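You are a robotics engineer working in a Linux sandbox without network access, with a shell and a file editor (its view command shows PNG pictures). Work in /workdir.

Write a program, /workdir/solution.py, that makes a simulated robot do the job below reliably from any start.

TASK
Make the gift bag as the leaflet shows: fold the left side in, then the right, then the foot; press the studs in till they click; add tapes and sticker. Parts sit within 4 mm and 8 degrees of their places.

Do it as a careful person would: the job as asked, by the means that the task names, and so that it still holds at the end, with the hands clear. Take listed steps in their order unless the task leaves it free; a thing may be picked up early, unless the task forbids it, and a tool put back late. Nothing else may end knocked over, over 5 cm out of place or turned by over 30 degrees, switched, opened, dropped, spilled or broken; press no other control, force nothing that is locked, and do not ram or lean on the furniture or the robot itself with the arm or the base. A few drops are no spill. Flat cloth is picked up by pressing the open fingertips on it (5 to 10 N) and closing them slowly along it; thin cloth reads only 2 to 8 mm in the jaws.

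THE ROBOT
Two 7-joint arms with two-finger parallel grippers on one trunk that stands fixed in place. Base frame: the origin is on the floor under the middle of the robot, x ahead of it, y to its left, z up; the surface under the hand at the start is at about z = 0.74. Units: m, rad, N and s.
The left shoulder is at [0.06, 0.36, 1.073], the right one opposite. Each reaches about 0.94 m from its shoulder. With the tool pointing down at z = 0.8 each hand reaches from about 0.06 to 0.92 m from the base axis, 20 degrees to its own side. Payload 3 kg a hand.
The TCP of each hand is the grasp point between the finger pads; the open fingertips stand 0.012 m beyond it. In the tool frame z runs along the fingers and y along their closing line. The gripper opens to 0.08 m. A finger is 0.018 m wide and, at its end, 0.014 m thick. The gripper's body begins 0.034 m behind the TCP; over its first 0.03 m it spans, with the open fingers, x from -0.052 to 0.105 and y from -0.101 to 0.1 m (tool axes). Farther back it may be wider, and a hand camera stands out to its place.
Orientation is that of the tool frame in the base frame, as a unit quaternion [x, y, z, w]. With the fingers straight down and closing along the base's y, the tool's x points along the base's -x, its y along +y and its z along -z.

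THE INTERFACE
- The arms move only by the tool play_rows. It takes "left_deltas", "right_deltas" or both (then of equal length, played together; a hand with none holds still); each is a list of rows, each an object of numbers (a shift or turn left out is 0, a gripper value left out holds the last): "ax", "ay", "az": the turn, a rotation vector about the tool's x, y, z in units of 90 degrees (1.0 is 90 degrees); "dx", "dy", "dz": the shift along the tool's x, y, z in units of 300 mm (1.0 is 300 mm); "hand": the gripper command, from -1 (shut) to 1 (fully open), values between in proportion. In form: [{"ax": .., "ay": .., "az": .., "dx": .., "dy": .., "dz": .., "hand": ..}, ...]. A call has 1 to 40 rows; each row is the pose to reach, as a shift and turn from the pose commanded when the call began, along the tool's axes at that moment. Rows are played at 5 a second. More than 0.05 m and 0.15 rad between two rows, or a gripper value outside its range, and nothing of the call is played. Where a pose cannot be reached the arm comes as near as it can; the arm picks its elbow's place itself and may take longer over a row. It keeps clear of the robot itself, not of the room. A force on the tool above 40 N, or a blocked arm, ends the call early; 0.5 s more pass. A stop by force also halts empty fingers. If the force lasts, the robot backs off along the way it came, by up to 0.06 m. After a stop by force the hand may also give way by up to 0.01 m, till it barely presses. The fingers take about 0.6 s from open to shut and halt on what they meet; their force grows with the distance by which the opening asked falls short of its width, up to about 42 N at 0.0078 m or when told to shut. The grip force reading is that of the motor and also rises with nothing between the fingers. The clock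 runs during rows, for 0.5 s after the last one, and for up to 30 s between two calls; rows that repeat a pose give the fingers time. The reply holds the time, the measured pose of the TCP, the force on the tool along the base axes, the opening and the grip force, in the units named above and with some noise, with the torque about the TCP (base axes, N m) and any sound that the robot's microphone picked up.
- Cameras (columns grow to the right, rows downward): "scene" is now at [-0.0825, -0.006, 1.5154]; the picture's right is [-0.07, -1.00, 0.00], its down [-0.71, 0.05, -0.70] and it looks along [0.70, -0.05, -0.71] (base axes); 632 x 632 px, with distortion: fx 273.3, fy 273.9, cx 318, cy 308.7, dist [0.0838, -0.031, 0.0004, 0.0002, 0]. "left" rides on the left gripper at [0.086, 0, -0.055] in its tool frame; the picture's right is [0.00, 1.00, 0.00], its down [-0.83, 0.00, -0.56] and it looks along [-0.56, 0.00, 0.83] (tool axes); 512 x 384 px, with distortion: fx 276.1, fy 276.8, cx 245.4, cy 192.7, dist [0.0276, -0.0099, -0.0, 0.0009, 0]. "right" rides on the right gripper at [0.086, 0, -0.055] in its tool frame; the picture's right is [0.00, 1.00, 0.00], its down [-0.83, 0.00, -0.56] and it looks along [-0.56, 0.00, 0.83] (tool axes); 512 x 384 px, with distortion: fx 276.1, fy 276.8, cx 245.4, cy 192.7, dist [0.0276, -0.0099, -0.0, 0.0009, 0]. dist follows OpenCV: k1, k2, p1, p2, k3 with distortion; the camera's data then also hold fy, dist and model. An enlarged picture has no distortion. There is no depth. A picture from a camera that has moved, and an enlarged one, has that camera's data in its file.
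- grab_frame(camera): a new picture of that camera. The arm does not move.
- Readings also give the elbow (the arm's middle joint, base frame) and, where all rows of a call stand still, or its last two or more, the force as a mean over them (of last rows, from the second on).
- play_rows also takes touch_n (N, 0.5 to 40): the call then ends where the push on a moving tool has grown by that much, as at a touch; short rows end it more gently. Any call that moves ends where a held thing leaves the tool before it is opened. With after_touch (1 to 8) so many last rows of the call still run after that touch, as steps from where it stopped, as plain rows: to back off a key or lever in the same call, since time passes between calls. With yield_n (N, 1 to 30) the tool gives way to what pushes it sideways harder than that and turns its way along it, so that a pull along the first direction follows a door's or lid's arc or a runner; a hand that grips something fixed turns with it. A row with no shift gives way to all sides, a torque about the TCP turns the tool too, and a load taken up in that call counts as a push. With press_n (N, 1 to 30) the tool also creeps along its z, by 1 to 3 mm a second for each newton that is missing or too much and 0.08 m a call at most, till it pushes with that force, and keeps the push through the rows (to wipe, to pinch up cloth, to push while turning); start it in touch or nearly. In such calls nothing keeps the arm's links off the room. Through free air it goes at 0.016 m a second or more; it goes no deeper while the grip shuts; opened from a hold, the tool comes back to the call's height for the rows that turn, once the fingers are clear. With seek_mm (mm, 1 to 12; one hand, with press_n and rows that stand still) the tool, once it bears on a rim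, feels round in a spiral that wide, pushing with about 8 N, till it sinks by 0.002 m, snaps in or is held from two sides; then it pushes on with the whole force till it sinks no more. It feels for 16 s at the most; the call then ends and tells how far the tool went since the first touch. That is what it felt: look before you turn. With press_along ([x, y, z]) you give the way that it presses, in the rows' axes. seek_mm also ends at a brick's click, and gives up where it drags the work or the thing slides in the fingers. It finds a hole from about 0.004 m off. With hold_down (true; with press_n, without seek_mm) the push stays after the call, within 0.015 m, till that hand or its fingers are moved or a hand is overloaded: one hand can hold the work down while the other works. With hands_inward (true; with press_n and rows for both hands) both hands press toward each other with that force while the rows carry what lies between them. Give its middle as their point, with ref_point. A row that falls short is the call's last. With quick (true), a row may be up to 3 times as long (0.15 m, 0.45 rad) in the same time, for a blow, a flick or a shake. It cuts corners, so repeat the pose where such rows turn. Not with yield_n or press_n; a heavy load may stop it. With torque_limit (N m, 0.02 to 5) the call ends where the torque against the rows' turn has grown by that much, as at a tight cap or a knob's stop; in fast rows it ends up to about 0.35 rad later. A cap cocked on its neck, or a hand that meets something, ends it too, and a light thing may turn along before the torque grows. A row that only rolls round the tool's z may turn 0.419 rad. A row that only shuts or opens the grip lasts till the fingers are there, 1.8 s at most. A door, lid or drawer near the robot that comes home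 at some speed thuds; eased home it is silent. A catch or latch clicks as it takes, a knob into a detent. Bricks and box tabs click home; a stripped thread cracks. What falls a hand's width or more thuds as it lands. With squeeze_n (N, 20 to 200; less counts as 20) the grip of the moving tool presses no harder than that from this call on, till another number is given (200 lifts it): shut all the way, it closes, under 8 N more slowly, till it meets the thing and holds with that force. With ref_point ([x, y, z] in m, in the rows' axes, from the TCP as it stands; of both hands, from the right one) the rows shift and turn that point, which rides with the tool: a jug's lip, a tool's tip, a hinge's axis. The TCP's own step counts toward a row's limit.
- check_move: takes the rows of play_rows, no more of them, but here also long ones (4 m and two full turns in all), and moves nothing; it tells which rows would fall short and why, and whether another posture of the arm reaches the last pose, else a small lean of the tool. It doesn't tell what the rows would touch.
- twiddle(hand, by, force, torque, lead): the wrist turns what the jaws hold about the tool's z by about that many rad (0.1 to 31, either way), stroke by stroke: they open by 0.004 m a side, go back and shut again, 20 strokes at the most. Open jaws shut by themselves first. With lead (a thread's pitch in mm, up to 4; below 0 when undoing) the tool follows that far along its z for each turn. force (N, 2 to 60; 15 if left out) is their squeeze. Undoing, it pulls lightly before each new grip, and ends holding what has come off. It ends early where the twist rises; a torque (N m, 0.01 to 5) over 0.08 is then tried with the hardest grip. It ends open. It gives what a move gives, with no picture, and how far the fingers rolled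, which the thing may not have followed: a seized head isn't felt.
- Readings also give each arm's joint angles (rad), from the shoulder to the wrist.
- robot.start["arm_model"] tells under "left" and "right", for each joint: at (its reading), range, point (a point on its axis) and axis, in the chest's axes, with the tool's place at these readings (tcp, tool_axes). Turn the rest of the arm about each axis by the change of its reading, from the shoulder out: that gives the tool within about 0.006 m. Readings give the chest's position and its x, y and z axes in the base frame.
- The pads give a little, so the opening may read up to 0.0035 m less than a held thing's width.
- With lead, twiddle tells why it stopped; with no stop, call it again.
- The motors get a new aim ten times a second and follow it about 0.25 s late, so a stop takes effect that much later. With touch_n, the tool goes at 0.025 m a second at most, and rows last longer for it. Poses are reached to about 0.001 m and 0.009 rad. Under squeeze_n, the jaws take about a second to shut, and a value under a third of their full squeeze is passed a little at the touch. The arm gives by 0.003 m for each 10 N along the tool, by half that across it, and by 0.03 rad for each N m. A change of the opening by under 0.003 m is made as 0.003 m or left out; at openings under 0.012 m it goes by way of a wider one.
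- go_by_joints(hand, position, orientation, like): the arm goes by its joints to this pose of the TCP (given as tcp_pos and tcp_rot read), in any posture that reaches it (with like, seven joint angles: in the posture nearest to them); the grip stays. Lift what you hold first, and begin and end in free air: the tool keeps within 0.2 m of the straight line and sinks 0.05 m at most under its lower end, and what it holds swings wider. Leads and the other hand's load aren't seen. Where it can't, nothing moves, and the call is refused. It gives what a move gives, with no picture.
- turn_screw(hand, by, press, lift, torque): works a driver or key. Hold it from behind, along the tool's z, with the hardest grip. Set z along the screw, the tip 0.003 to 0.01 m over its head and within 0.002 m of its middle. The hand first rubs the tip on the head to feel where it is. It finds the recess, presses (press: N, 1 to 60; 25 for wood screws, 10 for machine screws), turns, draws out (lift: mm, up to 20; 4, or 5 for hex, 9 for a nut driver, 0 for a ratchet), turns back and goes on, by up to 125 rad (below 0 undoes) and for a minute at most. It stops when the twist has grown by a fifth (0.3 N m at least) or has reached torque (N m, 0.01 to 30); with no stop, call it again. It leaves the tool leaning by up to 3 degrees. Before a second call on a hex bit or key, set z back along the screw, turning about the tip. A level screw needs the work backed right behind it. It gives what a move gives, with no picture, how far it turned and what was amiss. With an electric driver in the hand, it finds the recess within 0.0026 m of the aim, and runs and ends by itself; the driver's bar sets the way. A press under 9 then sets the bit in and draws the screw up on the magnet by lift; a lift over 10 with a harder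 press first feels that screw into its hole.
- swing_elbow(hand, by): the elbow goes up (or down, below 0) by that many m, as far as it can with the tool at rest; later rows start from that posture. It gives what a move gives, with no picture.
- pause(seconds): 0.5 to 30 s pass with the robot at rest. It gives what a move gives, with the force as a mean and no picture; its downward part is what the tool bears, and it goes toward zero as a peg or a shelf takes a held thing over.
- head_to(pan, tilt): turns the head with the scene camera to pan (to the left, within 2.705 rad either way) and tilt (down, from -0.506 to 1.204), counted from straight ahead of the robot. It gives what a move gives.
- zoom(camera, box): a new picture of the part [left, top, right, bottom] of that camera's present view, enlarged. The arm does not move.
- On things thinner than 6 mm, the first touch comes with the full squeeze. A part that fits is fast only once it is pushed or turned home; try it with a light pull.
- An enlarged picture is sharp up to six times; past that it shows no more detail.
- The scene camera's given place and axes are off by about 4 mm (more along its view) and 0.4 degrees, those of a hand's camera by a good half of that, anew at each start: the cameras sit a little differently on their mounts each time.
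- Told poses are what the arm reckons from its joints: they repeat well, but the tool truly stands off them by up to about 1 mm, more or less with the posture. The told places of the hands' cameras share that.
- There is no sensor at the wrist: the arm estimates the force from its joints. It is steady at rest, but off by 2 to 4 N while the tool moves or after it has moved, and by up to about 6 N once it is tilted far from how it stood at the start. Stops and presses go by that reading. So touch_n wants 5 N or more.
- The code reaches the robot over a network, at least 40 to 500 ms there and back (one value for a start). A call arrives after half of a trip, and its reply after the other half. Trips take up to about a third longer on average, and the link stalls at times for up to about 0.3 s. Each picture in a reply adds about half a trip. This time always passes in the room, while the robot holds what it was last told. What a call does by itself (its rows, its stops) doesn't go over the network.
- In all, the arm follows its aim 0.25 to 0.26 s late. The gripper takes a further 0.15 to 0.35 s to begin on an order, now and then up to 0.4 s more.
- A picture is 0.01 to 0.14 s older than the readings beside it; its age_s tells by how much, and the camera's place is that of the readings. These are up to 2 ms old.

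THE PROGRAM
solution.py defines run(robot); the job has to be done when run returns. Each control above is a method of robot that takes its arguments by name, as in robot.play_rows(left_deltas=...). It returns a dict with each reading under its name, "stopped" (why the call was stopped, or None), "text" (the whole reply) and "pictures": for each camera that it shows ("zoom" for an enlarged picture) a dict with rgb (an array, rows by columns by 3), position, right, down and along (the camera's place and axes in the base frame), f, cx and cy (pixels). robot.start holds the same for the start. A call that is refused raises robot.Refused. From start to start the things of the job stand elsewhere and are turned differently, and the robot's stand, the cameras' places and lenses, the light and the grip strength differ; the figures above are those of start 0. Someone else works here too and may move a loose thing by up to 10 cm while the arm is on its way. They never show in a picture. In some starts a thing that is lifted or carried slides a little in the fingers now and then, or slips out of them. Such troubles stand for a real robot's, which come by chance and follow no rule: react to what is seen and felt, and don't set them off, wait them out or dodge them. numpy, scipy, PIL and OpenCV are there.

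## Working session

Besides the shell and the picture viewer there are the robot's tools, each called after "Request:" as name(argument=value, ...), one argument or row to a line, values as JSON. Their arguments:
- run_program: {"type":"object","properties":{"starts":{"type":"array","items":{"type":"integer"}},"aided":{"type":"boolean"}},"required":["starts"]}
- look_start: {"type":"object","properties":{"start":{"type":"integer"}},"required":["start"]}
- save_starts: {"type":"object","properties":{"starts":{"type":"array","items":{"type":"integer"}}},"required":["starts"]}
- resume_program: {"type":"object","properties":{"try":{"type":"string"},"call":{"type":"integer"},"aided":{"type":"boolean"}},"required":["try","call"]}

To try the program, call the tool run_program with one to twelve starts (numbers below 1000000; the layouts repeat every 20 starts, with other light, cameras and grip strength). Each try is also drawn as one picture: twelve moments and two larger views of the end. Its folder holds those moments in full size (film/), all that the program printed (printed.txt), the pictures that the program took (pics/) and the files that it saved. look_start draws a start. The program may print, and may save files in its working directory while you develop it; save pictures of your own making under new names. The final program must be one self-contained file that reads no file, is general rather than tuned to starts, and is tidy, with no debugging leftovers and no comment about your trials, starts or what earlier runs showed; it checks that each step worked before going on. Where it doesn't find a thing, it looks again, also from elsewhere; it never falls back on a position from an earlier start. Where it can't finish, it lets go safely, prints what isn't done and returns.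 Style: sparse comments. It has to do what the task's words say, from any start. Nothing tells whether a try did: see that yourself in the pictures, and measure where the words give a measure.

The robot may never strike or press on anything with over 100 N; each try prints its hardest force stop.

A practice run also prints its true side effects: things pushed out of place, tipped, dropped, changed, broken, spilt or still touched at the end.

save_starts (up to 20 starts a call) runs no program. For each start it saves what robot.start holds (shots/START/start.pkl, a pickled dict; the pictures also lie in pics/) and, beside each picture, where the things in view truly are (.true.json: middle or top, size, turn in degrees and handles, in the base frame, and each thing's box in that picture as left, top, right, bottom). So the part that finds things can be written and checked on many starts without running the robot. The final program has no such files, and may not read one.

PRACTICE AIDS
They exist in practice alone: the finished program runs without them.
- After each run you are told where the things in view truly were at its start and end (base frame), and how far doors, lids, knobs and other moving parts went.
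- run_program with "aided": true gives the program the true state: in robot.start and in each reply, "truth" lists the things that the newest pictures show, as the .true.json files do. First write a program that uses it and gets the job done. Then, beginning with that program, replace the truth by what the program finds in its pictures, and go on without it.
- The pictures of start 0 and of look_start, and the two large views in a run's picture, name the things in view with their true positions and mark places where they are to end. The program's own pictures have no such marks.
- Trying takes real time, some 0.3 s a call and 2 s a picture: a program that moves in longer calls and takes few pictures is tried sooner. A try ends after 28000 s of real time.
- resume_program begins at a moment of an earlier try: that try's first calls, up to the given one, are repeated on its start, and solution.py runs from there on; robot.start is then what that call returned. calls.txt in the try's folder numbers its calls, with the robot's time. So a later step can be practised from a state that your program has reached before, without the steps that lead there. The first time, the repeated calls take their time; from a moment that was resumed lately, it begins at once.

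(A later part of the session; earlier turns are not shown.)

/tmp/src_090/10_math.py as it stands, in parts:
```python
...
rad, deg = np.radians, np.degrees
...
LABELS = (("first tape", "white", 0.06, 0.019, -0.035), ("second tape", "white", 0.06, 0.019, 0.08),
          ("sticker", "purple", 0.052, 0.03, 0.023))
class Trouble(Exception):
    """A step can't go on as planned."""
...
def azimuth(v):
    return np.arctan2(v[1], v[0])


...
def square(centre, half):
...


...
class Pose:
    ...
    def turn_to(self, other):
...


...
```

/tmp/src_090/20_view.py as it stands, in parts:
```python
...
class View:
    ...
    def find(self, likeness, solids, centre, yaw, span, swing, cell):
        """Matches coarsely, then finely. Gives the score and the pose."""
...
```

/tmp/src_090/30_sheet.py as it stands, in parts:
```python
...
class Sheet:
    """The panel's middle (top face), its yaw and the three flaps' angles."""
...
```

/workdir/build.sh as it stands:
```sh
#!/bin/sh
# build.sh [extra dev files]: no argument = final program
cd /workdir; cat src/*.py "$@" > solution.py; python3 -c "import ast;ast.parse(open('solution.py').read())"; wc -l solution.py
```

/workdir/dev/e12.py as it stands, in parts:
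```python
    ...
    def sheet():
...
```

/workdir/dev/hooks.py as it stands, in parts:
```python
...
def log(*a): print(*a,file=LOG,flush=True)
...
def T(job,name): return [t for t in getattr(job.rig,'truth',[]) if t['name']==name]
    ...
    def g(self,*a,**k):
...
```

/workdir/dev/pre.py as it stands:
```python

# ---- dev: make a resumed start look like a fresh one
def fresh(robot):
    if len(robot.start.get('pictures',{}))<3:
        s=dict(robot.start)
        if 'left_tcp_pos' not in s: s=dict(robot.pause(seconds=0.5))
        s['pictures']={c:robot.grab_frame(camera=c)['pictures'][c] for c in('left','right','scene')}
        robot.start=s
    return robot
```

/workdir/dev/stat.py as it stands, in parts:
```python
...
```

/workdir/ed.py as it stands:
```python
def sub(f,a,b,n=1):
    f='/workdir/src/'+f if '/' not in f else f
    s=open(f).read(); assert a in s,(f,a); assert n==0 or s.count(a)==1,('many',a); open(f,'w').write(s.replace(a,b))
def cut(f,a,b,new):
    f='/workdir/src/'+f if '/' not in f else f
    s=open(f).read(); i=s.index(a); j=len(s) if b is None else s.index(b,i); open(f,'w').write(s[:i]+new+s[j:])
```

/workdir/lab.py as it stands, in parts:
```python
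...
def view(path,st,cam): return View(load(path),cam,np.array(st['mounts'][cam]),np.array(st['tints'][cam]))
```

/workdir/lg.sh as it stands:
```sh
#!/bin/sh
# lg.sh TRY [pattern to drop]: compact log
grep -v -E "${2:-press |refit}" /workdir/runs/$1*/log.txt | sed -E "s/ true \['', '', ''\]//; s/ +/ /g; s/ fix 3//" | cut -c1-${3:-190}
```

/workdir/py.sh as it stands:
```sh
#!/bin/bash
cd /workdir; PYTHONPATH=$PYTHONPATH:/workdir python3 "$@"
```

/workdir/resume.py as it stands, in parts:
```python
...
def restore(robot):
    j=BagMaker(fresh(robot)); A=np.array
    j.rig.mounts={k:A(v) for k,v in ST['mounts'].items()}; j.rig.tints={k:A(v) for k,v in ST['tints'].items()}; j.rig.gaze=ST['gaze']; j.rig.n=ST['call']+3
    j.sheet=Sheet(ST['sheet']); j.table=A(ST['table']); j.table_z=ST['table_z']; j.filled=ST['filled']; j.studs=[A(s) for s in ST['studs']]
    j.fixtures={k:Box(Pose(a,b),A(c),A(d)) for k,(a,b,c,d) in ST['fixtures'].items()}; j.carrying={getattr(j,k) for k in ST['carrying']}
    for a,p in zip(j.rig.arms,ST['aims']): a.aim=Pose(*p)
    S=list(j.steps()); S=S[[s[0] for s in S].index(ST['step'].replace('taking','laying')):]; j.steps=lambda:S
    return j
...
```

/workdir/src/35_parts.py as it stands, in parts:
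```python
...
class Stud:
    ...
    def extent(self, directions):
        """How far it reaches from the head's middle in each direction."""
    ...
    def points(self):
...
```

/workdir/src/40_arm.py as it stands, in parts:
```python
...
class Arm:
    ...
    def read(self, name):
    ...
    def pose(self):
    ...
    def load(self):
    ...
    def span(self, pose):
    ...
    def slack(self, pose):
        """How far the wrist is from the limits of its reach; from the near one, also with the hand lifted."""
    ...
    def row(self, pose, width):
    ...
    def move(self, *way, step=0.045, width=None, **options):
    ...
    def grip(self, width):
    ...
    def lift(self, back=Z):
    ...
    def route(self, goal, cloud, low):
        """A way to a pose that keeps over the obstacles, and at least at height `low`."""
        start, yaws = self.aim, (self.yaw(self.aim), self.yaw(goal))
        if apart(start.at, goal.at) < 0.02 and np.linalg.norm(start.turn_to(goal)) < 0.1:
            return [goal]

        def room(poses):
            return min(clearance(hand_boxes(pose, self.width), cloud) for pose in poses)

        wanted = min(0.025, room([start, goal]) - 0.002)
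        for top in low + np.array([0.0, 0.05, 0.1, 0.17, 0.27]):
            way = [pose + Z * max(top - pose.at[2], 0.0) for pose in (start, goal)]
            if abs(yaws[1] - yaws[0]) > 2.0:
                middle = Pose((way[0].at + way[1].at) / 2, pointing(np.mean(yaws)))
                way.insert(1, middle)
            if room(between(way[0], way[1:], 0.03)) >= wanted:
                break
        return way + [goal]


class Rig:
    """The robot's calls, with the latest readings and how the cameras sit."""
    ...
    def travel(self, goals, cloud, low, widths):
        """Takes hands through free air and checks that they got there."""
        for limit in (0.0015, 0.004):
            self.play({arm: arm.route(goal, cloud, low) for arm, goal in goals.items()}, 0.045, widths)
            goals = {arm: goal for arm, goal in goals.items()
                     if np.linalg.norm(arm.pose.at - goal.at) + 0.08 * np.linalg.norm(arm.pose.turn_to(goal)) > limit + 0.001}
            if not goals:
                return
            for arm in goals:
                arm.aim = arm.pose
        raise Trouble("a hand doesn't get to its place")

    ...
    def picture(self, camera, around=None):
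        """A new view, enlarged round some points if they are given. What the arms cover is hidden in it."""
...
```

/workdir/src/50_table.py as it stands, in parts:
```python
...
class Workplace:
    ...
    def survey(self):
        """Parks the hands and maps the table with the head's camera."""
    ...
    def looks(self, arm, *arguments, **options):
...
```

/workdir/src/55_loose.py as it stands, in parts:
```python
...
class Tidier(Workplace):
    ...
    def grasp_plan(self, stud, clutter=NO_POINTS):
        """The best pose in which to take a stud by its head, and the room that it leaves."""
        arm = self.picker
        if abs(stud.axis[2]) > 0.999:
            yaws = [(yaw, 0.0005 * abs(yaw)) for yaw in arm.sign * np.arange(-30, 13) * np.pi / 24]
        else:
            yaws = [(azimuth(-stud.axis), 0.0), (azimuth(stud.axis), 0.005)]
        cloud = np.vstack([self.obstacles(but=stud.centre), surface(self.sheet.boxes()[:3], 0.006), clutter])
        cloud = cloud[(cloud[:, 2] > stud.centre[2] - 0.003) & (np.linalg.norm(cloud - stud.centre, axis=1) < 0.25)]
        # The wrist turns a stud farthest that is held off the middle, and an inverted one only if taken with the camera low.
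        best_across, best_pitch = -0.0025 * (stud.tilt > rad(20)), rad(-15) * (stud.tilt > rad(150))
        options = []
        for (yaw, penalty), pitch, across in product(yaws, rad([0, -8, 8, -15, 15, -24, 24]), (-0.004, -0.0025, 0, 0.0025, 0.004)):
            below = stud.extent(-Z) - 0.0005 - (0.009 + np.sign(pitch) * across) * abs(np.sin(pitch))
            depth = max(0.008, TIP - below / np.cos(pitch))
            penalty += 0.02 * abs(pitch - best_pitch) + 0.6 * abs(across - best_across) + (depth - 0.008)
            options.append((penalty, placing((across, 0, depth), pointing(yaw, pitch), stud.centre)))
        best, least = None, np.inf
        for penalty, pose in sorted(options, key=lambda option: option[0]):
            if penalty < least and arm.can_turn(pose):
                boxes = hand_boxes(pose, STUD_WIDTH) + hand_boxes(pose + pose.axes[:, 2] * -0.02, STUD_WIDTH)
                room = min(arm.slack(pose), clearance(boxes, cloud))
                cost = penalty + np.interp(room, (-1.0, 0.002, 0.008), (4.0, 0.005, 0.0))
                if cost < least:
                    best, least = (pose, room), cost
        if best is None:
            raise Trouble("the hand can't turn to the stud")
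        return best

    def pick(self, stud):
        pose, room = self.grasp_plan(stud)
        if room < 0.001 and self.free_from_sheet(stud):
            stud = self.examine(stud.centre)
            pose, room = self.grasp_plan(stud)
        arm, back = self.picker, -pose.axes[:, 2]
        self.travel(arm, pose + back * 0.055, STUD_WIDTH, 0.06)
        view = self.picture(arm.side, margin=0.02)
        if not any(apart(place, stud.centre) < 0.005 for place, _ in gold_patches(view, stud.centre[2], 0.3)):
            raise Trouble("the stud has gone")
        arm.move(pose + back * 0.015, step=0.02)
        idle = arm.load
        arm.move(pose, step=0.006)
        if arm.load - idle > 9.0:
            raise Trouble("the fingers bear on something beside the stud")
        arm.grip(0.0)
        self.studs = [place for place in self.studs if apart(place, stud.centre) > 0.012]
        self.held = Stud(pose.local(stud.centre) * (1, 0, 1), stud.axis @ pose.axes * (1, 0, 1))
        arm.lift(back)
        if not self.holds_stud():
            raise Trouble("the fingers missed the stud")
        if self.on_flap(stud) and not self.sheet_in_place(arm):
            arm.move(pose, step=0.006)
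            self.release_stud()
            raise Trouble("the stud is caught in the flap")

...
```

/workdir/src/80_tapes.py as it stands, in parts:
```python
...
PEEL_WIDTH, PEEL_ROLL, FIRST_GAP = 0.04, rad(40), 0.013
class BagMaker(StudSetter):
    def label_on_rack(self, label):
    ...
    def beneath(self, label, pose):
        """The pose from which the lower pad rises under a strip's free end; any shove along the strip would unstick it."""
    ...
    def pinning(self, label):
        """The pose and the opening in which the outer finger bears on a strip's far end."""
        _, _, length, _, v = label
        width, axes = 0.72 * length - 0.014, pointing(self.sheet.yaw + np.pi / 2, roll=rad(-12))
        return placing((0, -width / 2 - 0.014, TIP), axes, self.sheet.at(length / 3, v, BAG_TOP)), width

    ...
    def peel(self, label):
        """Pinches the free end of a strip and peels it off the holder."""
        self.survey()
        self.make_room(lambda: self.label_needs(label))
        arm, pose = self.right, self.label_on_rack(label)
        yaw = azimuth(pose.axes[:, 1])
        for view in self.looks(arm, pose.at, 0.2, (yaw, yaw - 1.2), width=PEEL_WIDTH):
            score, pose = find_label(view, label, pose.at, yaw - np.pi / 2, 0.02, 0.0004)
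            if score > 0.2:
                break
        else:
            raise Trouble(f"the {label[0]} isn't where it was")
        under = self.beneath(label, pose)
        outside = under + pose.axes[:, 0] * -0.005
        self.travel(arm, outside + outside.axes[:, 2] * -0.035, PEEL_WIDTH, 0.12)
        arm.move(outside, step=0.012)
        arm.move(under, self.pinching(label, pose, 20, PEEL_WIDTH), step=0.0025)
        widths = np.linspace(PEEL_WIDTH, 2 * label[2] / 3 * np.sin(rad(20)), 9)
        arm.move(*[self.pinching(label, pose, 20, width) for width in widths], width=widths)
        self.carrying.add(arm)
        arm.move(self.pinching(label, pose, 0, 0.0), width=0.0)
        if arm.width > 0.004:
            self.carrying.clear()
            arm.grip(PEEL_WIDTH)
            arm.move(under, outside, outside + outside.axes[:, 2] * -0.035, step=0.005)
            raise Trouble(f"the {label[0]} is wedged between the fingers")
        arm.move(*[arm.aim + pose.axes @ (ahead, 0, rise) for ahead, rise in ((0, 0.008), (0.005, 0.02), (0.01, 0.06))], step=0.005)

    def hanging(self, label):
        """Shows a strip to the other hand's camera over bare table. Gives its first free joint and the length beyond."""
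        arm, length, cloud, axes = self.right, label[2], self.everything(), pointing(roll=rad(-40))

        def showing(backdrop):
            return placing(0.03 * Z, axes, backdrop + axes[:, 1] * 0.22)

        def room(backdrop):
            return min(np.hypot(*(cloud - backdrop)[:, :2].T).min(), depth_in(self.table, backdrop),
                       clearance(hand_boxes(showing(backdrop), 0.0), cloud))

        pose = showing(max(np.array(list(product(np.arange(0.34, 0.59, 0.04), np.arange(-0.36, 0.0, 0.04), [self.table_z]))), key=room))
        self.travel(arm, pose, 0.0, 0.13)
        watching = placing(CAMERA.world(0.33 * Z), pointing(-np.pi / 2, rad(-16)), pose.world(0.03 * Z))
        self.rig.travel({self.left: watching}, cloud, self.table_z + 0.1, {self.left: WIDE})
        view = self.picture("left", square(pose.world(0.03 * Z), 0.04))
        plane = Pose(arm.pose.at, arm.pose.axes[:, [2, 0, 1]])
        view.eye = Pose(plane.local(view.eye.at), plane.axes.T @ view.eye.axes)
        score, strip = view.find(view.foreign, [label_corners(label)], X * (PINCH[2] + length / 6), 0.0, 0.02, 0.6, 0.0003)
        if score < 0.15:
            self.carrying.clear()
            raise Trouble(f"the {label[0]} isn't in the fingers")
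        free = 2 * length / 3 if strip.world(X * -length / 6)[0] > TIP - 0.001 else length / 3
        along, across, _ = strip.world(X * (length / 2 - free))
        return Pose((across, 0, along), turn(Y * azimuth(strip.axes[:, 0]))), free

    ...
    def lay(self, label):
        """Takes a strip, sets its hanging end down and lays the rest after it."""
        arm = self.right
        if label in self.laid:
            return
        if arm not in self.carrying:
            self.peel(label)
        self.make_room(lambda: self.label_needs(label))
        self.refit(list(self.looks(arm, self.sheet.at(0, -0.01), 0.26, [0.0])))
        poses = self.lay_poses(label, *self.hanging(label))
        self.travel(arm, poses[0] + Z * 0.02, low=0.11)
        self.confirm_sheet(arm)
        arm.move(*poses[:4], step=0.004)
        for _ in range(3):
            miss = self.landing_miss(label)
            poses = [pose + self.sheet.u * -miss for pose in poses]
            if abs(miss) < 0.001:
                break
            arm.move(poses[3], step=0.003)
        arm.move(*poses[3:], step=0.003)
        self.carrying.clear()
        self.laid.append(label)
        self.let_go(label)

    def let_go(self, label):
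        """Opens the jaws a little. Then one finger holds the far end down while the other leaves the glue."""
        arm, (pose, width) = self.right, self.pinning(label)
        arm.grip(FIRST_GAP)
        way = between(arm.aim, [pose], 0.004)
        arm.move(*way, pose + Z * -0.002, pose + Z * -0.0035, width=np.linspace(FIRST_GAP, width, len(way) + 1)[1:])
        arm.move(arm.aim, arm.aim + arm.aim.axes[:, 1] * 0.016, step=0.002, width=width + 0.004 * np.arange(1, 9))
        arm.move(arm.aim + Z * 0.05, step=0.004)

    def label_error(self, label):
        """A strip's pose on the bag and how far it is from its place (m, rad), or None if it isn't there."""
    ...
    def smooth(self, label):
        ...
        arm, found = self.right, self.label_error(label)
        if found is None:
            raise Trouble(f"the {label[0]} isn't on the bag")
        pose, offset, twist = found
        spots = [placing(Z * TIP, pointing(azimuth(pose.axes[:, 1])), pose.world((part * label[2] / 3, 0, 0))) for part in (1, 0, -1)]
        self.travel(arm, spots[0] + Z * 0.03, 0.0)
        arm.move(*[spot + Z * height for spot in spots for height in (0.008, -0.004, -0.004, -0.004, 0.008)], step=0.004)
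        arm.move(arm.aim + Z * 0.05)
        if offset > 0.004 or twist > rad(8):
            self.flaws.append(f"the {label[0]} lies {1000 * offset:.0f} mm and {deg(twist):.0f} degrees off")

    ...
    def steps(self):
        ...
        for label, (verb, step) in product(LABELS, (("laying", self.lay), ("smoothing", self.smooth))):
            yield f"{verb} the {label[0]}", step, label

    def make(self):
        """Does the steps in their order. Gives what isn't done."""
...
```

View /tmp/m.png

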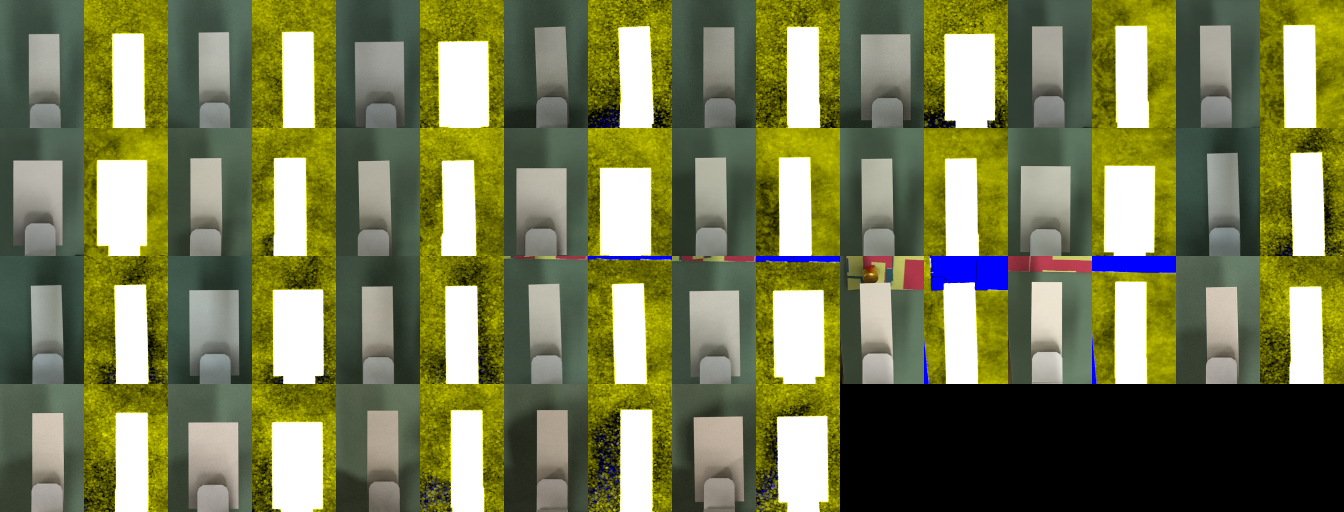

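```bash
cd /workdir && cat > /tmp/e.py <<'EOF'
from ed import *
f='80_tapes.py'
sub(f,'view.find(view.foreign, [label','view.find(view.foreign * view.strip, [label')
sub(f,'0.72 * length - 0.014','0.62 * length - 0.014')
sub(f,'* 0.016, step=0.002, width=width + 0.004 * np.arange(1, 9))','* 0.02, step=0.002, width=width + 0.004 * np.arange(1, 11))')
sub(f,'''        if label in self.laid:
            return
        if arm not in self.carrying:
            self.peel(label)''','''        if arm not in self.carrying:
            if label in self.laid:
                return
            self.peel(label)''')
sub(f,'''        if found is None:
            raise Trouble(f"the {label[0]} isn't on the bag")
''','''        if found is None:
            # It may have stayed on a finger.
            arm.grip(0.0)
            self.carrying.add(arm)
            self.lay(label)
            found = self.label_error(label)
        if found is None:
            raise Trouble(f"the {label[0]} isn't on the bag")
''')
EOF
./py.sh /tmp/e.py
cat > dev/seek.py <<'EOF'
def run(robot):
    j=restore(robot); j.survey(); _c=Rig.call; arm=j.right
    def c(self,name,**k):
        r=_c(self,name,**k)
        if name in('play_rows','go_by_joints','swing_elbow'): print(name,np.round(r['right_tcp_pos'],3).tolist(),r['right_joint angles'],r['right_elbow'])
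        return r
    Rig.call=c
    label=LABELS[0]; pose=j.label_on_rack(label); next(j.looks(arm,pose.at,0.2,(azimuth(pose.axes[:,1]),),width=0.04))
    under=j.beneath(label,pose); outside=under+pose.axes[:,0]*-0.005; g=outside+outside.axes[:,2]*-0.035; print((g.at*1e3),arm.slack(g),arm.span(g))
    print(robot.check_move(right_deltas=[arm.row(p,None) for p in (g+Z*0.05,g,under)])['text'][:600])
    try: j.travel(arm,g,0.04,0.12)
    except Trouble as t: print(t,(arm.pose.at-g.at)*1e3,deg(arm.pose.turn_to(g)))
    print(robot.check_move(right_deltas=[arm.row(p,None) for p in (g,under)])['text'][:600])
EOF
python3 resume.py 096_start82 'laying the first' dev/seek.py; python3 - <<'EOF'
import pickle,glob
s=pickle.load(open(sorted(glob.glob('/workdir/shots/*/start.pkl'))[0],'rb')); m=s['arm_model']['right']
print([q['range'] for q in (m['joints'] if 'joints' in m else m)])
EOF
```

```text
1760 solution.py
096_start82 282Traceback (most recent call last):
  File "<stdin>", line 3, in <module>
TypeError: string indices must be integers, not 'str'
```

Request:
resume_program(
  try="096_start82",
  call=282,
  aided=true,
)

```text
start 82: the program ran to its end; ended at 505 s after 12 calls; force stops 0; side effects: none; picture: runs/104_start82/film.png
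truly, at the start (base frame, m): printed sheet middle [0.427, -0.11, 0.74], turned -109.0 degrees; white tape strip middle [0.34, -0.448, 0.785], turned -74.0 degrees; white tape strip middle [0.398, -0.432, 0.785], turned -74.0 degrees; purple sticker middle [0.46, -0.412, 0.786], turned -74.0 degrees; gold press stud middle [0.49, 0.142, 0.747], turned -99.0 degrees; gold press stud middle [0.439, -0.093, 0.748], turned 32.0 degrees; gold press stud middle [0.521, -0.063, 0.748], turned -70.0 degrees; printed sheet left flap middle [0.468, 0.007, 0.756], turned to 19.5 degrees (shut 180.0, open 0.0); leaflet middle [0.685, -0.098, 0.873], turned -92.0 degrees; stud holder middle [0.418, 0.19, 0.748], turned -90.0 degrees; printed sheet foot flap middle [0.306, -0.068, 0.751], turned to 32.0 degrees (shut 180.0, open 0.0); tape strip holder middle [0.408, -0.45, 0.762], turned -74.0 degrees; printed sheet right flap middle [0.388, -0.227, 0.756], turned to 19.5 degrees (shut 180.0, open 0.0)
truly, at the end (base frame, m): printed sheet middle [0.451, -0.067, 0.74], turned -90.0 degrees; white tape strip middle [0.34, -0.448, 0.785], turned -74.0 degrees; white tape strip middle [0.398, -0.432, 0.785], turned -74.0 degrees; purple sticker middle [0.46, -0.412, 0.786], turned -74.0 degrees; gold press stud middle [0.363, -0.122, 0.749], turned 57.0 degrees; gold press stud middle [0.362, -0.067, 0.749], turned 33.0 degrees; gold press stud middle [0.362, -0.012, 0.749], turned -100.0 degrees; tape strip holder middle [0.408, -0.45, 0.762], turned -74.0 degrees; printed sheet right flap middle [0.453, -0.101, 0.744], turned to 179.7 degrees (shut 180.0, open 0.0); printed sheet foot flap middle [0.361, -0.067, 0.745], turned to 179.6 degrees (shut 180.0, open 0.0);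 printed sheet left flap middle [0.453, -0.033, 0.742], turned to 179.6 degrees (shut 180.0, open 0.0); box lid middle [0.58, 0.82, 0.897], turned -90.0 degrees
truly, parts that move: printed sheet left flap turns from 180 (shut) to 0 (open) degrees: 19.5 at the start, 19.5 to 179.6 on the way, 179.6 at the end; printed sheet foot flap turns from 180 (shut) to 0 (open) degrees: 32 at the start, 32 to 179.6 on the way, 179.6 at the end; printed sheet right flap turns from 180 (shut) to 0 (open) degrees: 19.5 at the start, 19.5 to 179.7 on the way, 179.7 at the end
play_rows [0.335, -0.451, 0.899] [0.016, -0.38, -0.335, 2.932, -0.337, 0.777, -0.29] [0.0161, -0.3879, 1.395]
[ 330.7 -412.9  814.6] -0.026091310624185654 0.18288656308407225
right hand would fall short: row 1 (row 1: joint 2, 4 at its end (1 is at the shoulder); short by 0.01 m and 0.14 rad; another posture of the arm reaches the last pose)
play_rows [0.332, -0.42, 0.866] [-0.778, -1.669, 1.944, 3.032, 1.557, 1.187, -0.881] [-0.1081, -0.087, 1.0119]
play_rows [0.333, -0.418, 0.864] [-0.737, -1.686, 1.988, 3.03, 1.566, 1.182, -0.829] [-0.1189, -0.096, 1.0041]
a hand doesn't get to its place [ 2.5 -5.  49. ] [ 4.3 -2.1  0.6]
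every row is in reach
```

```bash
cd /workdir && cat > /tmp/e.py <<'EOF'
from ed import *
sub('80_tapes.py','-0.035, PEEL_WIDTH, 0.12)','-0.035, PEEL_WIDTH, 0.08)')
sub('40_arm.py','for limit in (0.0015, 0.004):','for limit in (0.0015, 0.004, 0.004, 0.004):')
sub('40_arm.py','np.linalg.norm(start.turn_to(goal)) < 0.1:','np.linalg.norm(start.turn_to(goal)) < 0.2:')
EOF
./py.sh /tmp/e.py
cat > dev/verb.py <<'EOF'
_pl=BagMaker.peel
def pl(j,l):
    _p=Rig.play
    def p(self,*a,**k):
        _p(self,*a,**k); r=j.right
        log('V',((r.pose.at-r.aim.at)*1e3).round(1),'%.1f'%deg(np.linalg.norm(r.pose.turn_to(r.aim))),r.read('joint angles'),'span %.3f'%r.span(r.aim))
    Rig.play=p
    try: _pl(j,l)
    finally: Rig.play=_p
BagMaker.peel=pl
_r=restore
def restore(robot):
    j=_r(robot); S=j.steps()[:2]; j.steps=lambda:S; return j
EOF
python3 resume.py 096_start82 'laying the first' dev/stat.py dev/verb.py
```

```text
1776 solution.py
096_start82 282
```

Request:
resume_program(
  try="096_start82",
  call=282,
  aided=true,
)

```text
start 82: the program ran to its end; ended at 573 s after 46 calls; force stops 0; side effects: none; picture: runs/105_start82/film.png
truly, at the start (base frame, m): printed sheet middle [0.427, -0.11, 0.74], turned -109.0 degrees; white tape strip middle [0.34, -0.448, 0.785], turned -74.0 degrees; white tape strip middle [0.398, -0.432, 0.785], turned -74.0 degrees; purple sticker middle [0.46, -0.412, 0.786], turned -74.0 degrees; gold press stud middle [0.49, 0.142, 0.747], turned -99.0 degrees; gold press stud middle [0.439, -0.093, 0.748], turned 32.0 degrees; gold press stud middle [0.521, -0.063, 0.748], turned -70.0 degrees; printed sheet left flap middle [0.468, 0.007, 0.756], turned to 19.5 degrees (shut 180.0, open 0.0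); leaflet middle [0.685, -0.098, 0.873], turned -92.0 degrees; stud holder middle [0.418, 0.19, 0.748], turned -90.0 degrees; printed sheet foot flap middle [0.306, -0.068, 0.751], turned to 32.0 degrees (shut 180.0, open 0.0); tape strip holder middle [0.408, -0.45, 0.762], turned -74.0 degrees; printed sheet right flap middle [0.388, -0.227, 0.756], turned to 19.5 degrees (shut 180.0, open 0.0)
truly, at the end (base frame, m): printed sheet middle [0.453, -0.068, 0.74], turned -90.0 degrees; white tape strip middle [0.419, -0.069, 0.744], turned -90.0 degrees; white tape strip middle [0.398, -0.432, 0.785], turned -74.0 degrees; purple sticker middle [0.46, -0.412, 0.786], turned -74.0 degrees; gold press stud middle [0.364, -0.123, 0.749], turned 57.0 degrees; gold press stud middle [0.364, -0.068, 0.749], turned 32.0 degrees; gold press stud middle [0.363, -0.013, 0.749], turned -100.0 degrees; tape strip holder middle [0.408, -0.45, 0.762], turned -74.0 degrees; box lid middle [0.58, 0.82, 0.897], turned -90.0 degrees
truly, parts that move: printed sheet left flap turns from 180 (shut) to 0 (open) degrees: 19.5 at the start, 19.5 to 180.1 on the way, 179.6 at the end; printed sheet foot flap turns from 180 (shut) to 0 (open) degrees: 32 at the start, 32 to 179.6 on the way, 179.6 at the end; printed sheet right flap turns from 180 (shut) to 0 (open) degrees: 19.5 at the start, 19.5 to 180.3 on the way, 179.7 at the end
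[]
```

```bash
cd /workdir && grep -E "^V|hanging" runs/105*/log.txt | sed -E 's/ +/ /g'; python3 rel.py 105; python3 resume.py 096_start80 'smoothing the second' dev/stat.py; sed -i "s/    S=list(j.steps());/    j.laid=list(LABELS[:sum('smoothing' in s[0] for s in list(j.steps())[:[s[0] for s in j.steps()].index(ST['step'].replace('taking','laying'))+1])])\n    S=list(j.steps());/" resume.py; python3 resume.py 096_start80 'smoothing the second' dev/stat.py
```

```text
V [ 0.3 0.1 -0.8] 0.4 [0.021, -0.567, -0.302, 2.524, -0.18, 1.175, -0.164] span 0.374
V [-0.8 -1.3 -0.3] 0.5 [0.016, -0.377, -0.335, 2.93, -0.335, 0.775, -0.288] span 0.243
V [-1.5 -1. -0.1] 0.4 [0.283, -0.017, -0.257, 2.981, -1.613, 0.681, 1.286] span 0.180
V [-1.8 -1.4 -0.3] 0.4 [0.239, 0.138, -0.291, 2.908, -1.787, 0.635, 1.422] span 0.197
V [-1.4 -1.7 -0.3] 0.4 [0.225, 0.051, -0.309, 2.937, -1.751, 0.644, 1.328] span 0.189
V [-1.4 -1.6 -0. ] 0.4 [0.246, 0.087, -0.284, 2.932, -1.749, 0.648, 1.377] span 0.192
V [-1.2 -1.5 -0.6] 0.4 [0.248, 0.086, -0.283, 2.932, -1.744, 0.648, 1.377] span 0.191
V [-0.9 -0.9 -0.5] 0.4 [0.265, -0.243, -0.368, 3.033, -1.559, 0.726, 1.031] span 0.167
 302 525 hanging x -1.0 p 1.3 skew 0.9 free 40
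82 p1.3 0:4 0:8 2:1 1:1 v1 a0
1763 solution.py
096_start80 309
1764 solution.py
096_start80 309
```

Request:
resume_program(
  try="096_start80",
  call=309,
  aided=true,
)

```text
start 80: the program ran to its end; ended at 835 s after 121 calls; force stops 0; side effects: none; picture: runs/106_start80/film.png
truly, at the start (base frame, m): printed sheet middle [0.708, 0.084, 0.74], turned -99.0 degrees; white tape strip middle [0.639, -0.302, 0.785], turned -66.0 degrees; white tape strip middle [0.694, -0.278, 0.785], turned -66.0 degrees; purple sticker middle [0.753, -0.25, 0.786], turned -66.0 degrees; gold press stud middle [0.689, 0.266, 0.747], turned 38.0 degrees; gold press stud middle [0.815, 0.303, 0.747], turned 67.0 degrees; gold press stud middle [0.645, 0.16, 0.748], turned -151.0 degrees; printed sheet foot flap middle [0.581, 0.104, 0.751], turned to 32.0 degrees (shut 180.0, open 0.0); printed sheet left flap middle [0.728, 0.206, 0.756], turned to 19.7 degrees (shut 180.0, open 0.0); stud holder middle [0.718, 0.34, 0.748], turned -90.0 degrees; tape strip holder middle [0.707, -0.294, 0.762], turned -66.0 degrees; printed sheet right flap middle [0.69, -0.038, 0.756], turned to 19.7 degrees (shut 180.0, open 0.0)
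truly, at the end (base frame, m): printed sheet middle [0.6, 0.002, 0.74], turned -88.0 degrees; white tape strip middle [0.702, -0.04, 0.744], turned -69.0 degrees; white tape strip middle [0.564, 0.015, 0.743], turned -91.0 degrees; purple sticker middle [0.753, -0.249, 0.786], turned -66.0 degrees; gold press stud middle [0.51, 0.054, 0.749], turned 69.0 degrees; gold press stud middle [0.513, -0.056, 0.749], turned -149.0 degrees; bagged purple dress middle [0.304, -0.764, 0.845], turned 90.0 degrees
truly, parts that move: printed sheet foot flap turns from 180 (shut) to 0 (open) degrees: 32 at the start, 32 to 180.3 on the way, 179.6 at the end; printed sheet left flap turns from 180 (shut) to 0 (open) degrees: 19.7 at the start, 19.6 to 180.3 on the way, 179.8 at the end; printed sheet right flap turns from 180 (shut) to 0 (open) degrees: 19.7 at the start, 19.2 to 180.3 on the way, 180.1 at the end
smoothing the second tape: the second tape isn't in the fingers
smoothing the second tape: the second tape isn't on the bag
smoothing the second tape: the second tape isn't in the fingers
smoothing the second tape: the second tape isn't on the bag
smoothing the second tape: the second tape isn't in the fingers
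smoothing the second tape: the second tape isn't in the fingers
['smoothing the second tape', 'laying the sticker', 'smoothing the sticker']
```

```bash
cd /workdir && ./lg.sh 106 'refit|free_shift|press' 150 | head -20; python3 mont.py /tmp/m.png 4 330 $(ls runs/106*/pics/*.png | tail -n +5 | head -8)
```

```text
 312 0 >attempt smoothing the second tape
 316 594 label_error true []
 322 607 >recover 
 324 612 survey S(0.599 0.005 -86) err [0.7 0.1 0.4] -0.1 ang [180. 180. 166.] studs []
 328 623 label_error true []
 334 636 hanging x -14.7 p 4.1 skew -6.9 free 40
 339 648 landing_miss -0.7 b[ 0 -1] [11 2 24] 1/136 |
ST 0N b[ 0 -1] [ 9 3 17] 1/161 | 1N b[ 0 -1] [14 4 17] 6/158 | 3N b[-1 -1] [13 11 4] 0/180 | 2N b[ 2 -1] [13 11 4] 0/180 | up b[ 1 -1] [18 11 43] -4/1
 354 672 label_error true []
 354 672 >recover 
 357 678 survey S(0.599 0.004 -86) err [ 0.5 -0.1 0.4] 0.0 ang [180. 180. 166.] studs []
 361 689 label_error true []
 367 701 >recover 
 370 708 survey S(0.599 0.004 -86) err [ 0.5 -0.2 0.5] 0.0 ang [180. 180. 166.] studs []
 374 719 label_error true []
 380 732 hanging x -5.6 p 16.1 skew 7.7 free 20
 386 744 landing_miss 0.5 b[ 0 -1] [28 2 30] 185/58 |
ST 0N b[ 0 -1] [27 2 27] 182/40 | -0N b[ 0 -1] [29 2 28] 182/58 | 3N b[3 2] [46 18 4] 19/180 | 0N b[2 3] [45 19 4] 19/180 | up b[2 1] [46 20 4] 19/180
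 401 767 label_error true []
 401 767 >recover 
```

View /tmp/m.png

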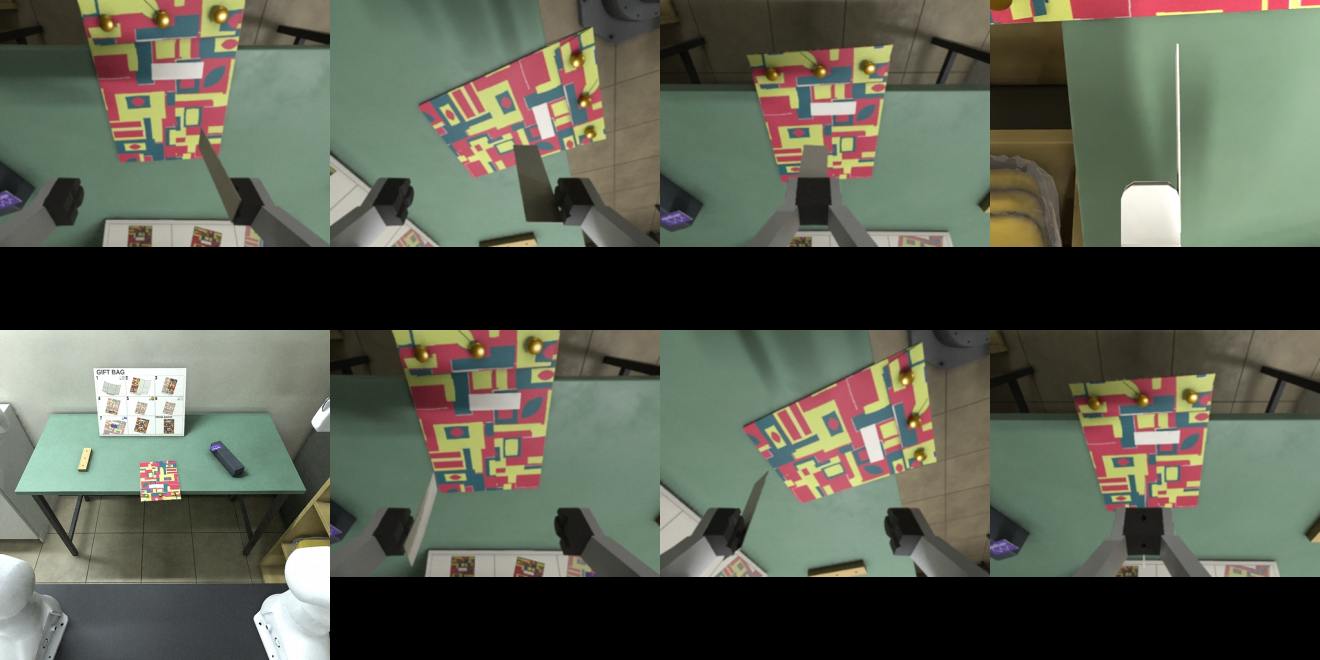

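```bash
cd /workdir && cat > /tmp/e.py <<'EOF'
from ed import *
f='80_tapes.py'
sub(f,'''        if arm not in self.carrying:
            if label in self.laid:
                return
            self.peel(label)''','''        if label in self.laid:
            return
        if arm not in self.carrying:
            self.peel(label)''')
sub(f,'''        if found is None:
            # It may have stayed on a finger.
            arm.grip(0.0)
            self.carrying.add(arm)
            self.lay(label)
            found = self.label_error(label)
''','')
sub(f,'''            yield f"{verb} the {label[0]}", step, label
''','''            yield f"{verb} the {label[0]}", step, label
        yield "leaving the bag well on the table", self.make_room, lambda: ([self.sheet], [], self.sheet.points(3, 0.8 * Sheet.PANEL))
''')
EOF
./py.sh /tmp/e.py
cat > dev/seek.py <<'EOF'
def run(robot):
    j=restore(robot); arm=j.left; arm.aim=arm.pose
    for k in range(5):
        arm.move(arm.aim+arm.aim.axes[:,2]*0.003); print(np.round(arm.pose.at*1e3,1),arm.read('contact_force'),arm.read('wrist_torque'),arm.width)
        if np.linalg.norm(arm.read('contact_force'))>12: break
    j.rig.picture('left'); print([(t['centre'],t['tilt']) for t in T(j,'gold press stud')]); j.rig.picture('scene',square(arm.pose.at,0.16)); arm.lift()
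EOF
python3 resume.py 096_start82 'setting stud 1' dev/seek.py; sed -n 184,189p runs/096_start82/calls.txt | tr '\n' ';'; grep -A1 "examine at \[55" runs/096_start82/log.txt | tail -2
```

```text
1749 solution.py
096_start82 170
184 327.7 s zoom;185 330.1 s play_rows;186 330.4 s grab_frame;187 331.6 s play_rows;188 333.3 s play_rows;189 335.0 s play_rows; 236   407  examine at [557.9  82.  747.3] tilt 92 az 138 err [ 0.3 -0.4  0.3] true tilt 92
 236   407  grasp_plan yaw -42 pitch -15 at [-2.5 -0.   8.3] room 0.0042
```

Request:
resume_program(
  try="096_start82",
  call=187,
  aided=true,
)

```text
start 82: the program ran to its end; ended at 340 s after 11 calls; force stops 1, the hardest at 40 N; side effects: none; picture: runs/107_start82/film.png
truly, at the start (base frame, m): printed sheet middle [0.427, -0.11, 0.74], turned -109.0 degrees; white tape strip middle [0.34, -0.448, 0.785], turned -74.0 degrees; white tape strip middle [0.398, -0.432, 0.785], turned -74.0 degrees; purple sticker middle [0.46, -0.412, 0.786], turned -74.0 degrees; gold press stud middle [0.49, 0.142, 0.747], turned -99.0 degrees; gold press stud middle [0.439, -0.093, 0.748], turned 32.0 degrees; gold press stud middle [0.521, -0.063, 0.748], turned -70.0 degrees; printed sheet left flap middle [0.468, 0.007, 0.756], turned to 19.5 degrees (shut 180.0, open 0.0); leaflet middle [0.685, -0.098, 0.873], turned -92.0 degrees; stud holder middle [0.418, 0.19, 0.748], turned -90.0 degrees; printed sheet foot flap middle [0.306, -0.068, 0.751], turned to 32.0 degrees (shut 180.0, open 0.0); tape strip holder middle [0.408, -0.45, 0.762], turned -74.0 degrees; printed sheet right flap middle [0.388, -0.227, 0.756], turned to 19.5 degrees (shut 180.0, open 0.0)
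truly, at the end (base frame, m): printed sheet middle [0.455, -0.067, 0.74], turned -90.0 degrees; white tape strip middle [0.34, -0.448, 0.785], turned -74.0 degrees; white tape strip middle [0.398, -0.432, 0.785], turned -74.0 degrees; purple sticker middle [0.46, -0.412, 0.786], turned -74.0 degrees; gold press stud middle [0.559, 0.081, 0.747], turned -133.0 degrees; gold press stud middle [0.44, 0.26, 0.747], turned 32.0 degrees; gold press stud middle [0.52, 0.26, 0.747], turned -100.0 degrees; printed sheet left flap middle [0.457, -0.033, 0.742], turned to 179.3 degrees (shut 180.0, open 0.0); stud holder middle [0.418, 0.19, 0.748], turned -90.0 degrees; printed sheet right flap middle [0.456, -0.101, 0.744], turned to 179.4 degrees (shut 180.0, open 0.0); leaflet middle [0.685, -0.098, 0.873], turned -92.0 degrees; printed sheet foot flap middle [0.364, -0.066, 0.749], turned to 166.4 degrees (shut 180.0, open 0.0); tape strip holder middle [0.408, -0.45, 0.762], turned -74.0 degrees
truly, parts that move: printed sheet left flap turns from 180 (shut) to 0 (open) degrees: 19.5 at the start, 15.7 to 180.3 on the way, 179.3 at the end; printed sheet foot flap turns from 180 (shut) to 0 (open) degrees: 32 at the start, 32 to 180.3 on the way, 166.4 at the end; printed sheet right flap turns from 180 (shut) to 0 (open) degrees: 19.5 at the start, 18.8 to 180.3 on the way, 179.4 at the end
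[552.6  86.4 765.8] [-1.1, 0.7, 0.5] [-0.17, -0.14, 0.06] 0.0245
[552.7  85.7 762.6] [-0.1, 0.2, 0.2] [-0.1, 0.1, -0.01] 0.0245
[553.6  84.8 759.8] [0.0, 0.7, 0.8] [-0.16, 0.12, 0.01] 0.0245
[553.9  84.8 756.6] [0.9, 0.4, 1.2] [-0.08, 0.28, 0.03] 0.0245
[554.4  84.1 754.1] [-0.3, 0.1, 1.2] [-0.05, 0.19, -0.06] 0.0245
[([0.559, 0.081, 0.747], 92)]
```

```bash
cd /workdir && python3 mont.py /tmp/m.png 2 500 $(ls runs/107*/pics/*.png | tail -2)
```

```text
(no output)
```

View /tmp/m.png

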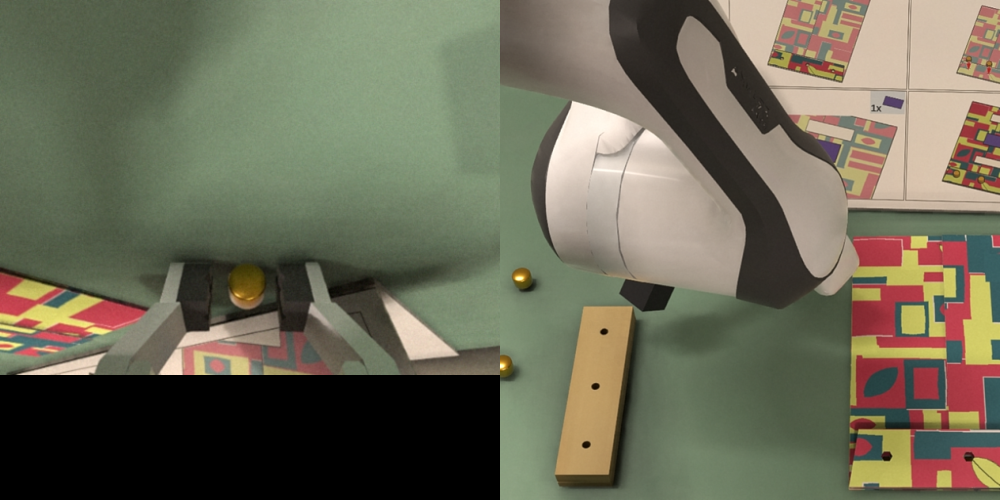

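```bash
cd /workdir && cat > /tmp/e.py <<'EOF'
from ed import *
f='55_loose.py'
sub(f,'stud.extent(-Z) - 0.0005 -','stud.extent(-Z) - 0.0009 -')
sub(f,'''        idle = arm.load
        arm.move(pose, step=0.006)''','''        idle = arm.load
        arm.move(pose, step=0.0025)''')
EOF
./py.sh /tmp/e.py; ./build.sh dev/hooks.py dev/stat.py
```

```text
1738 solution.py
```

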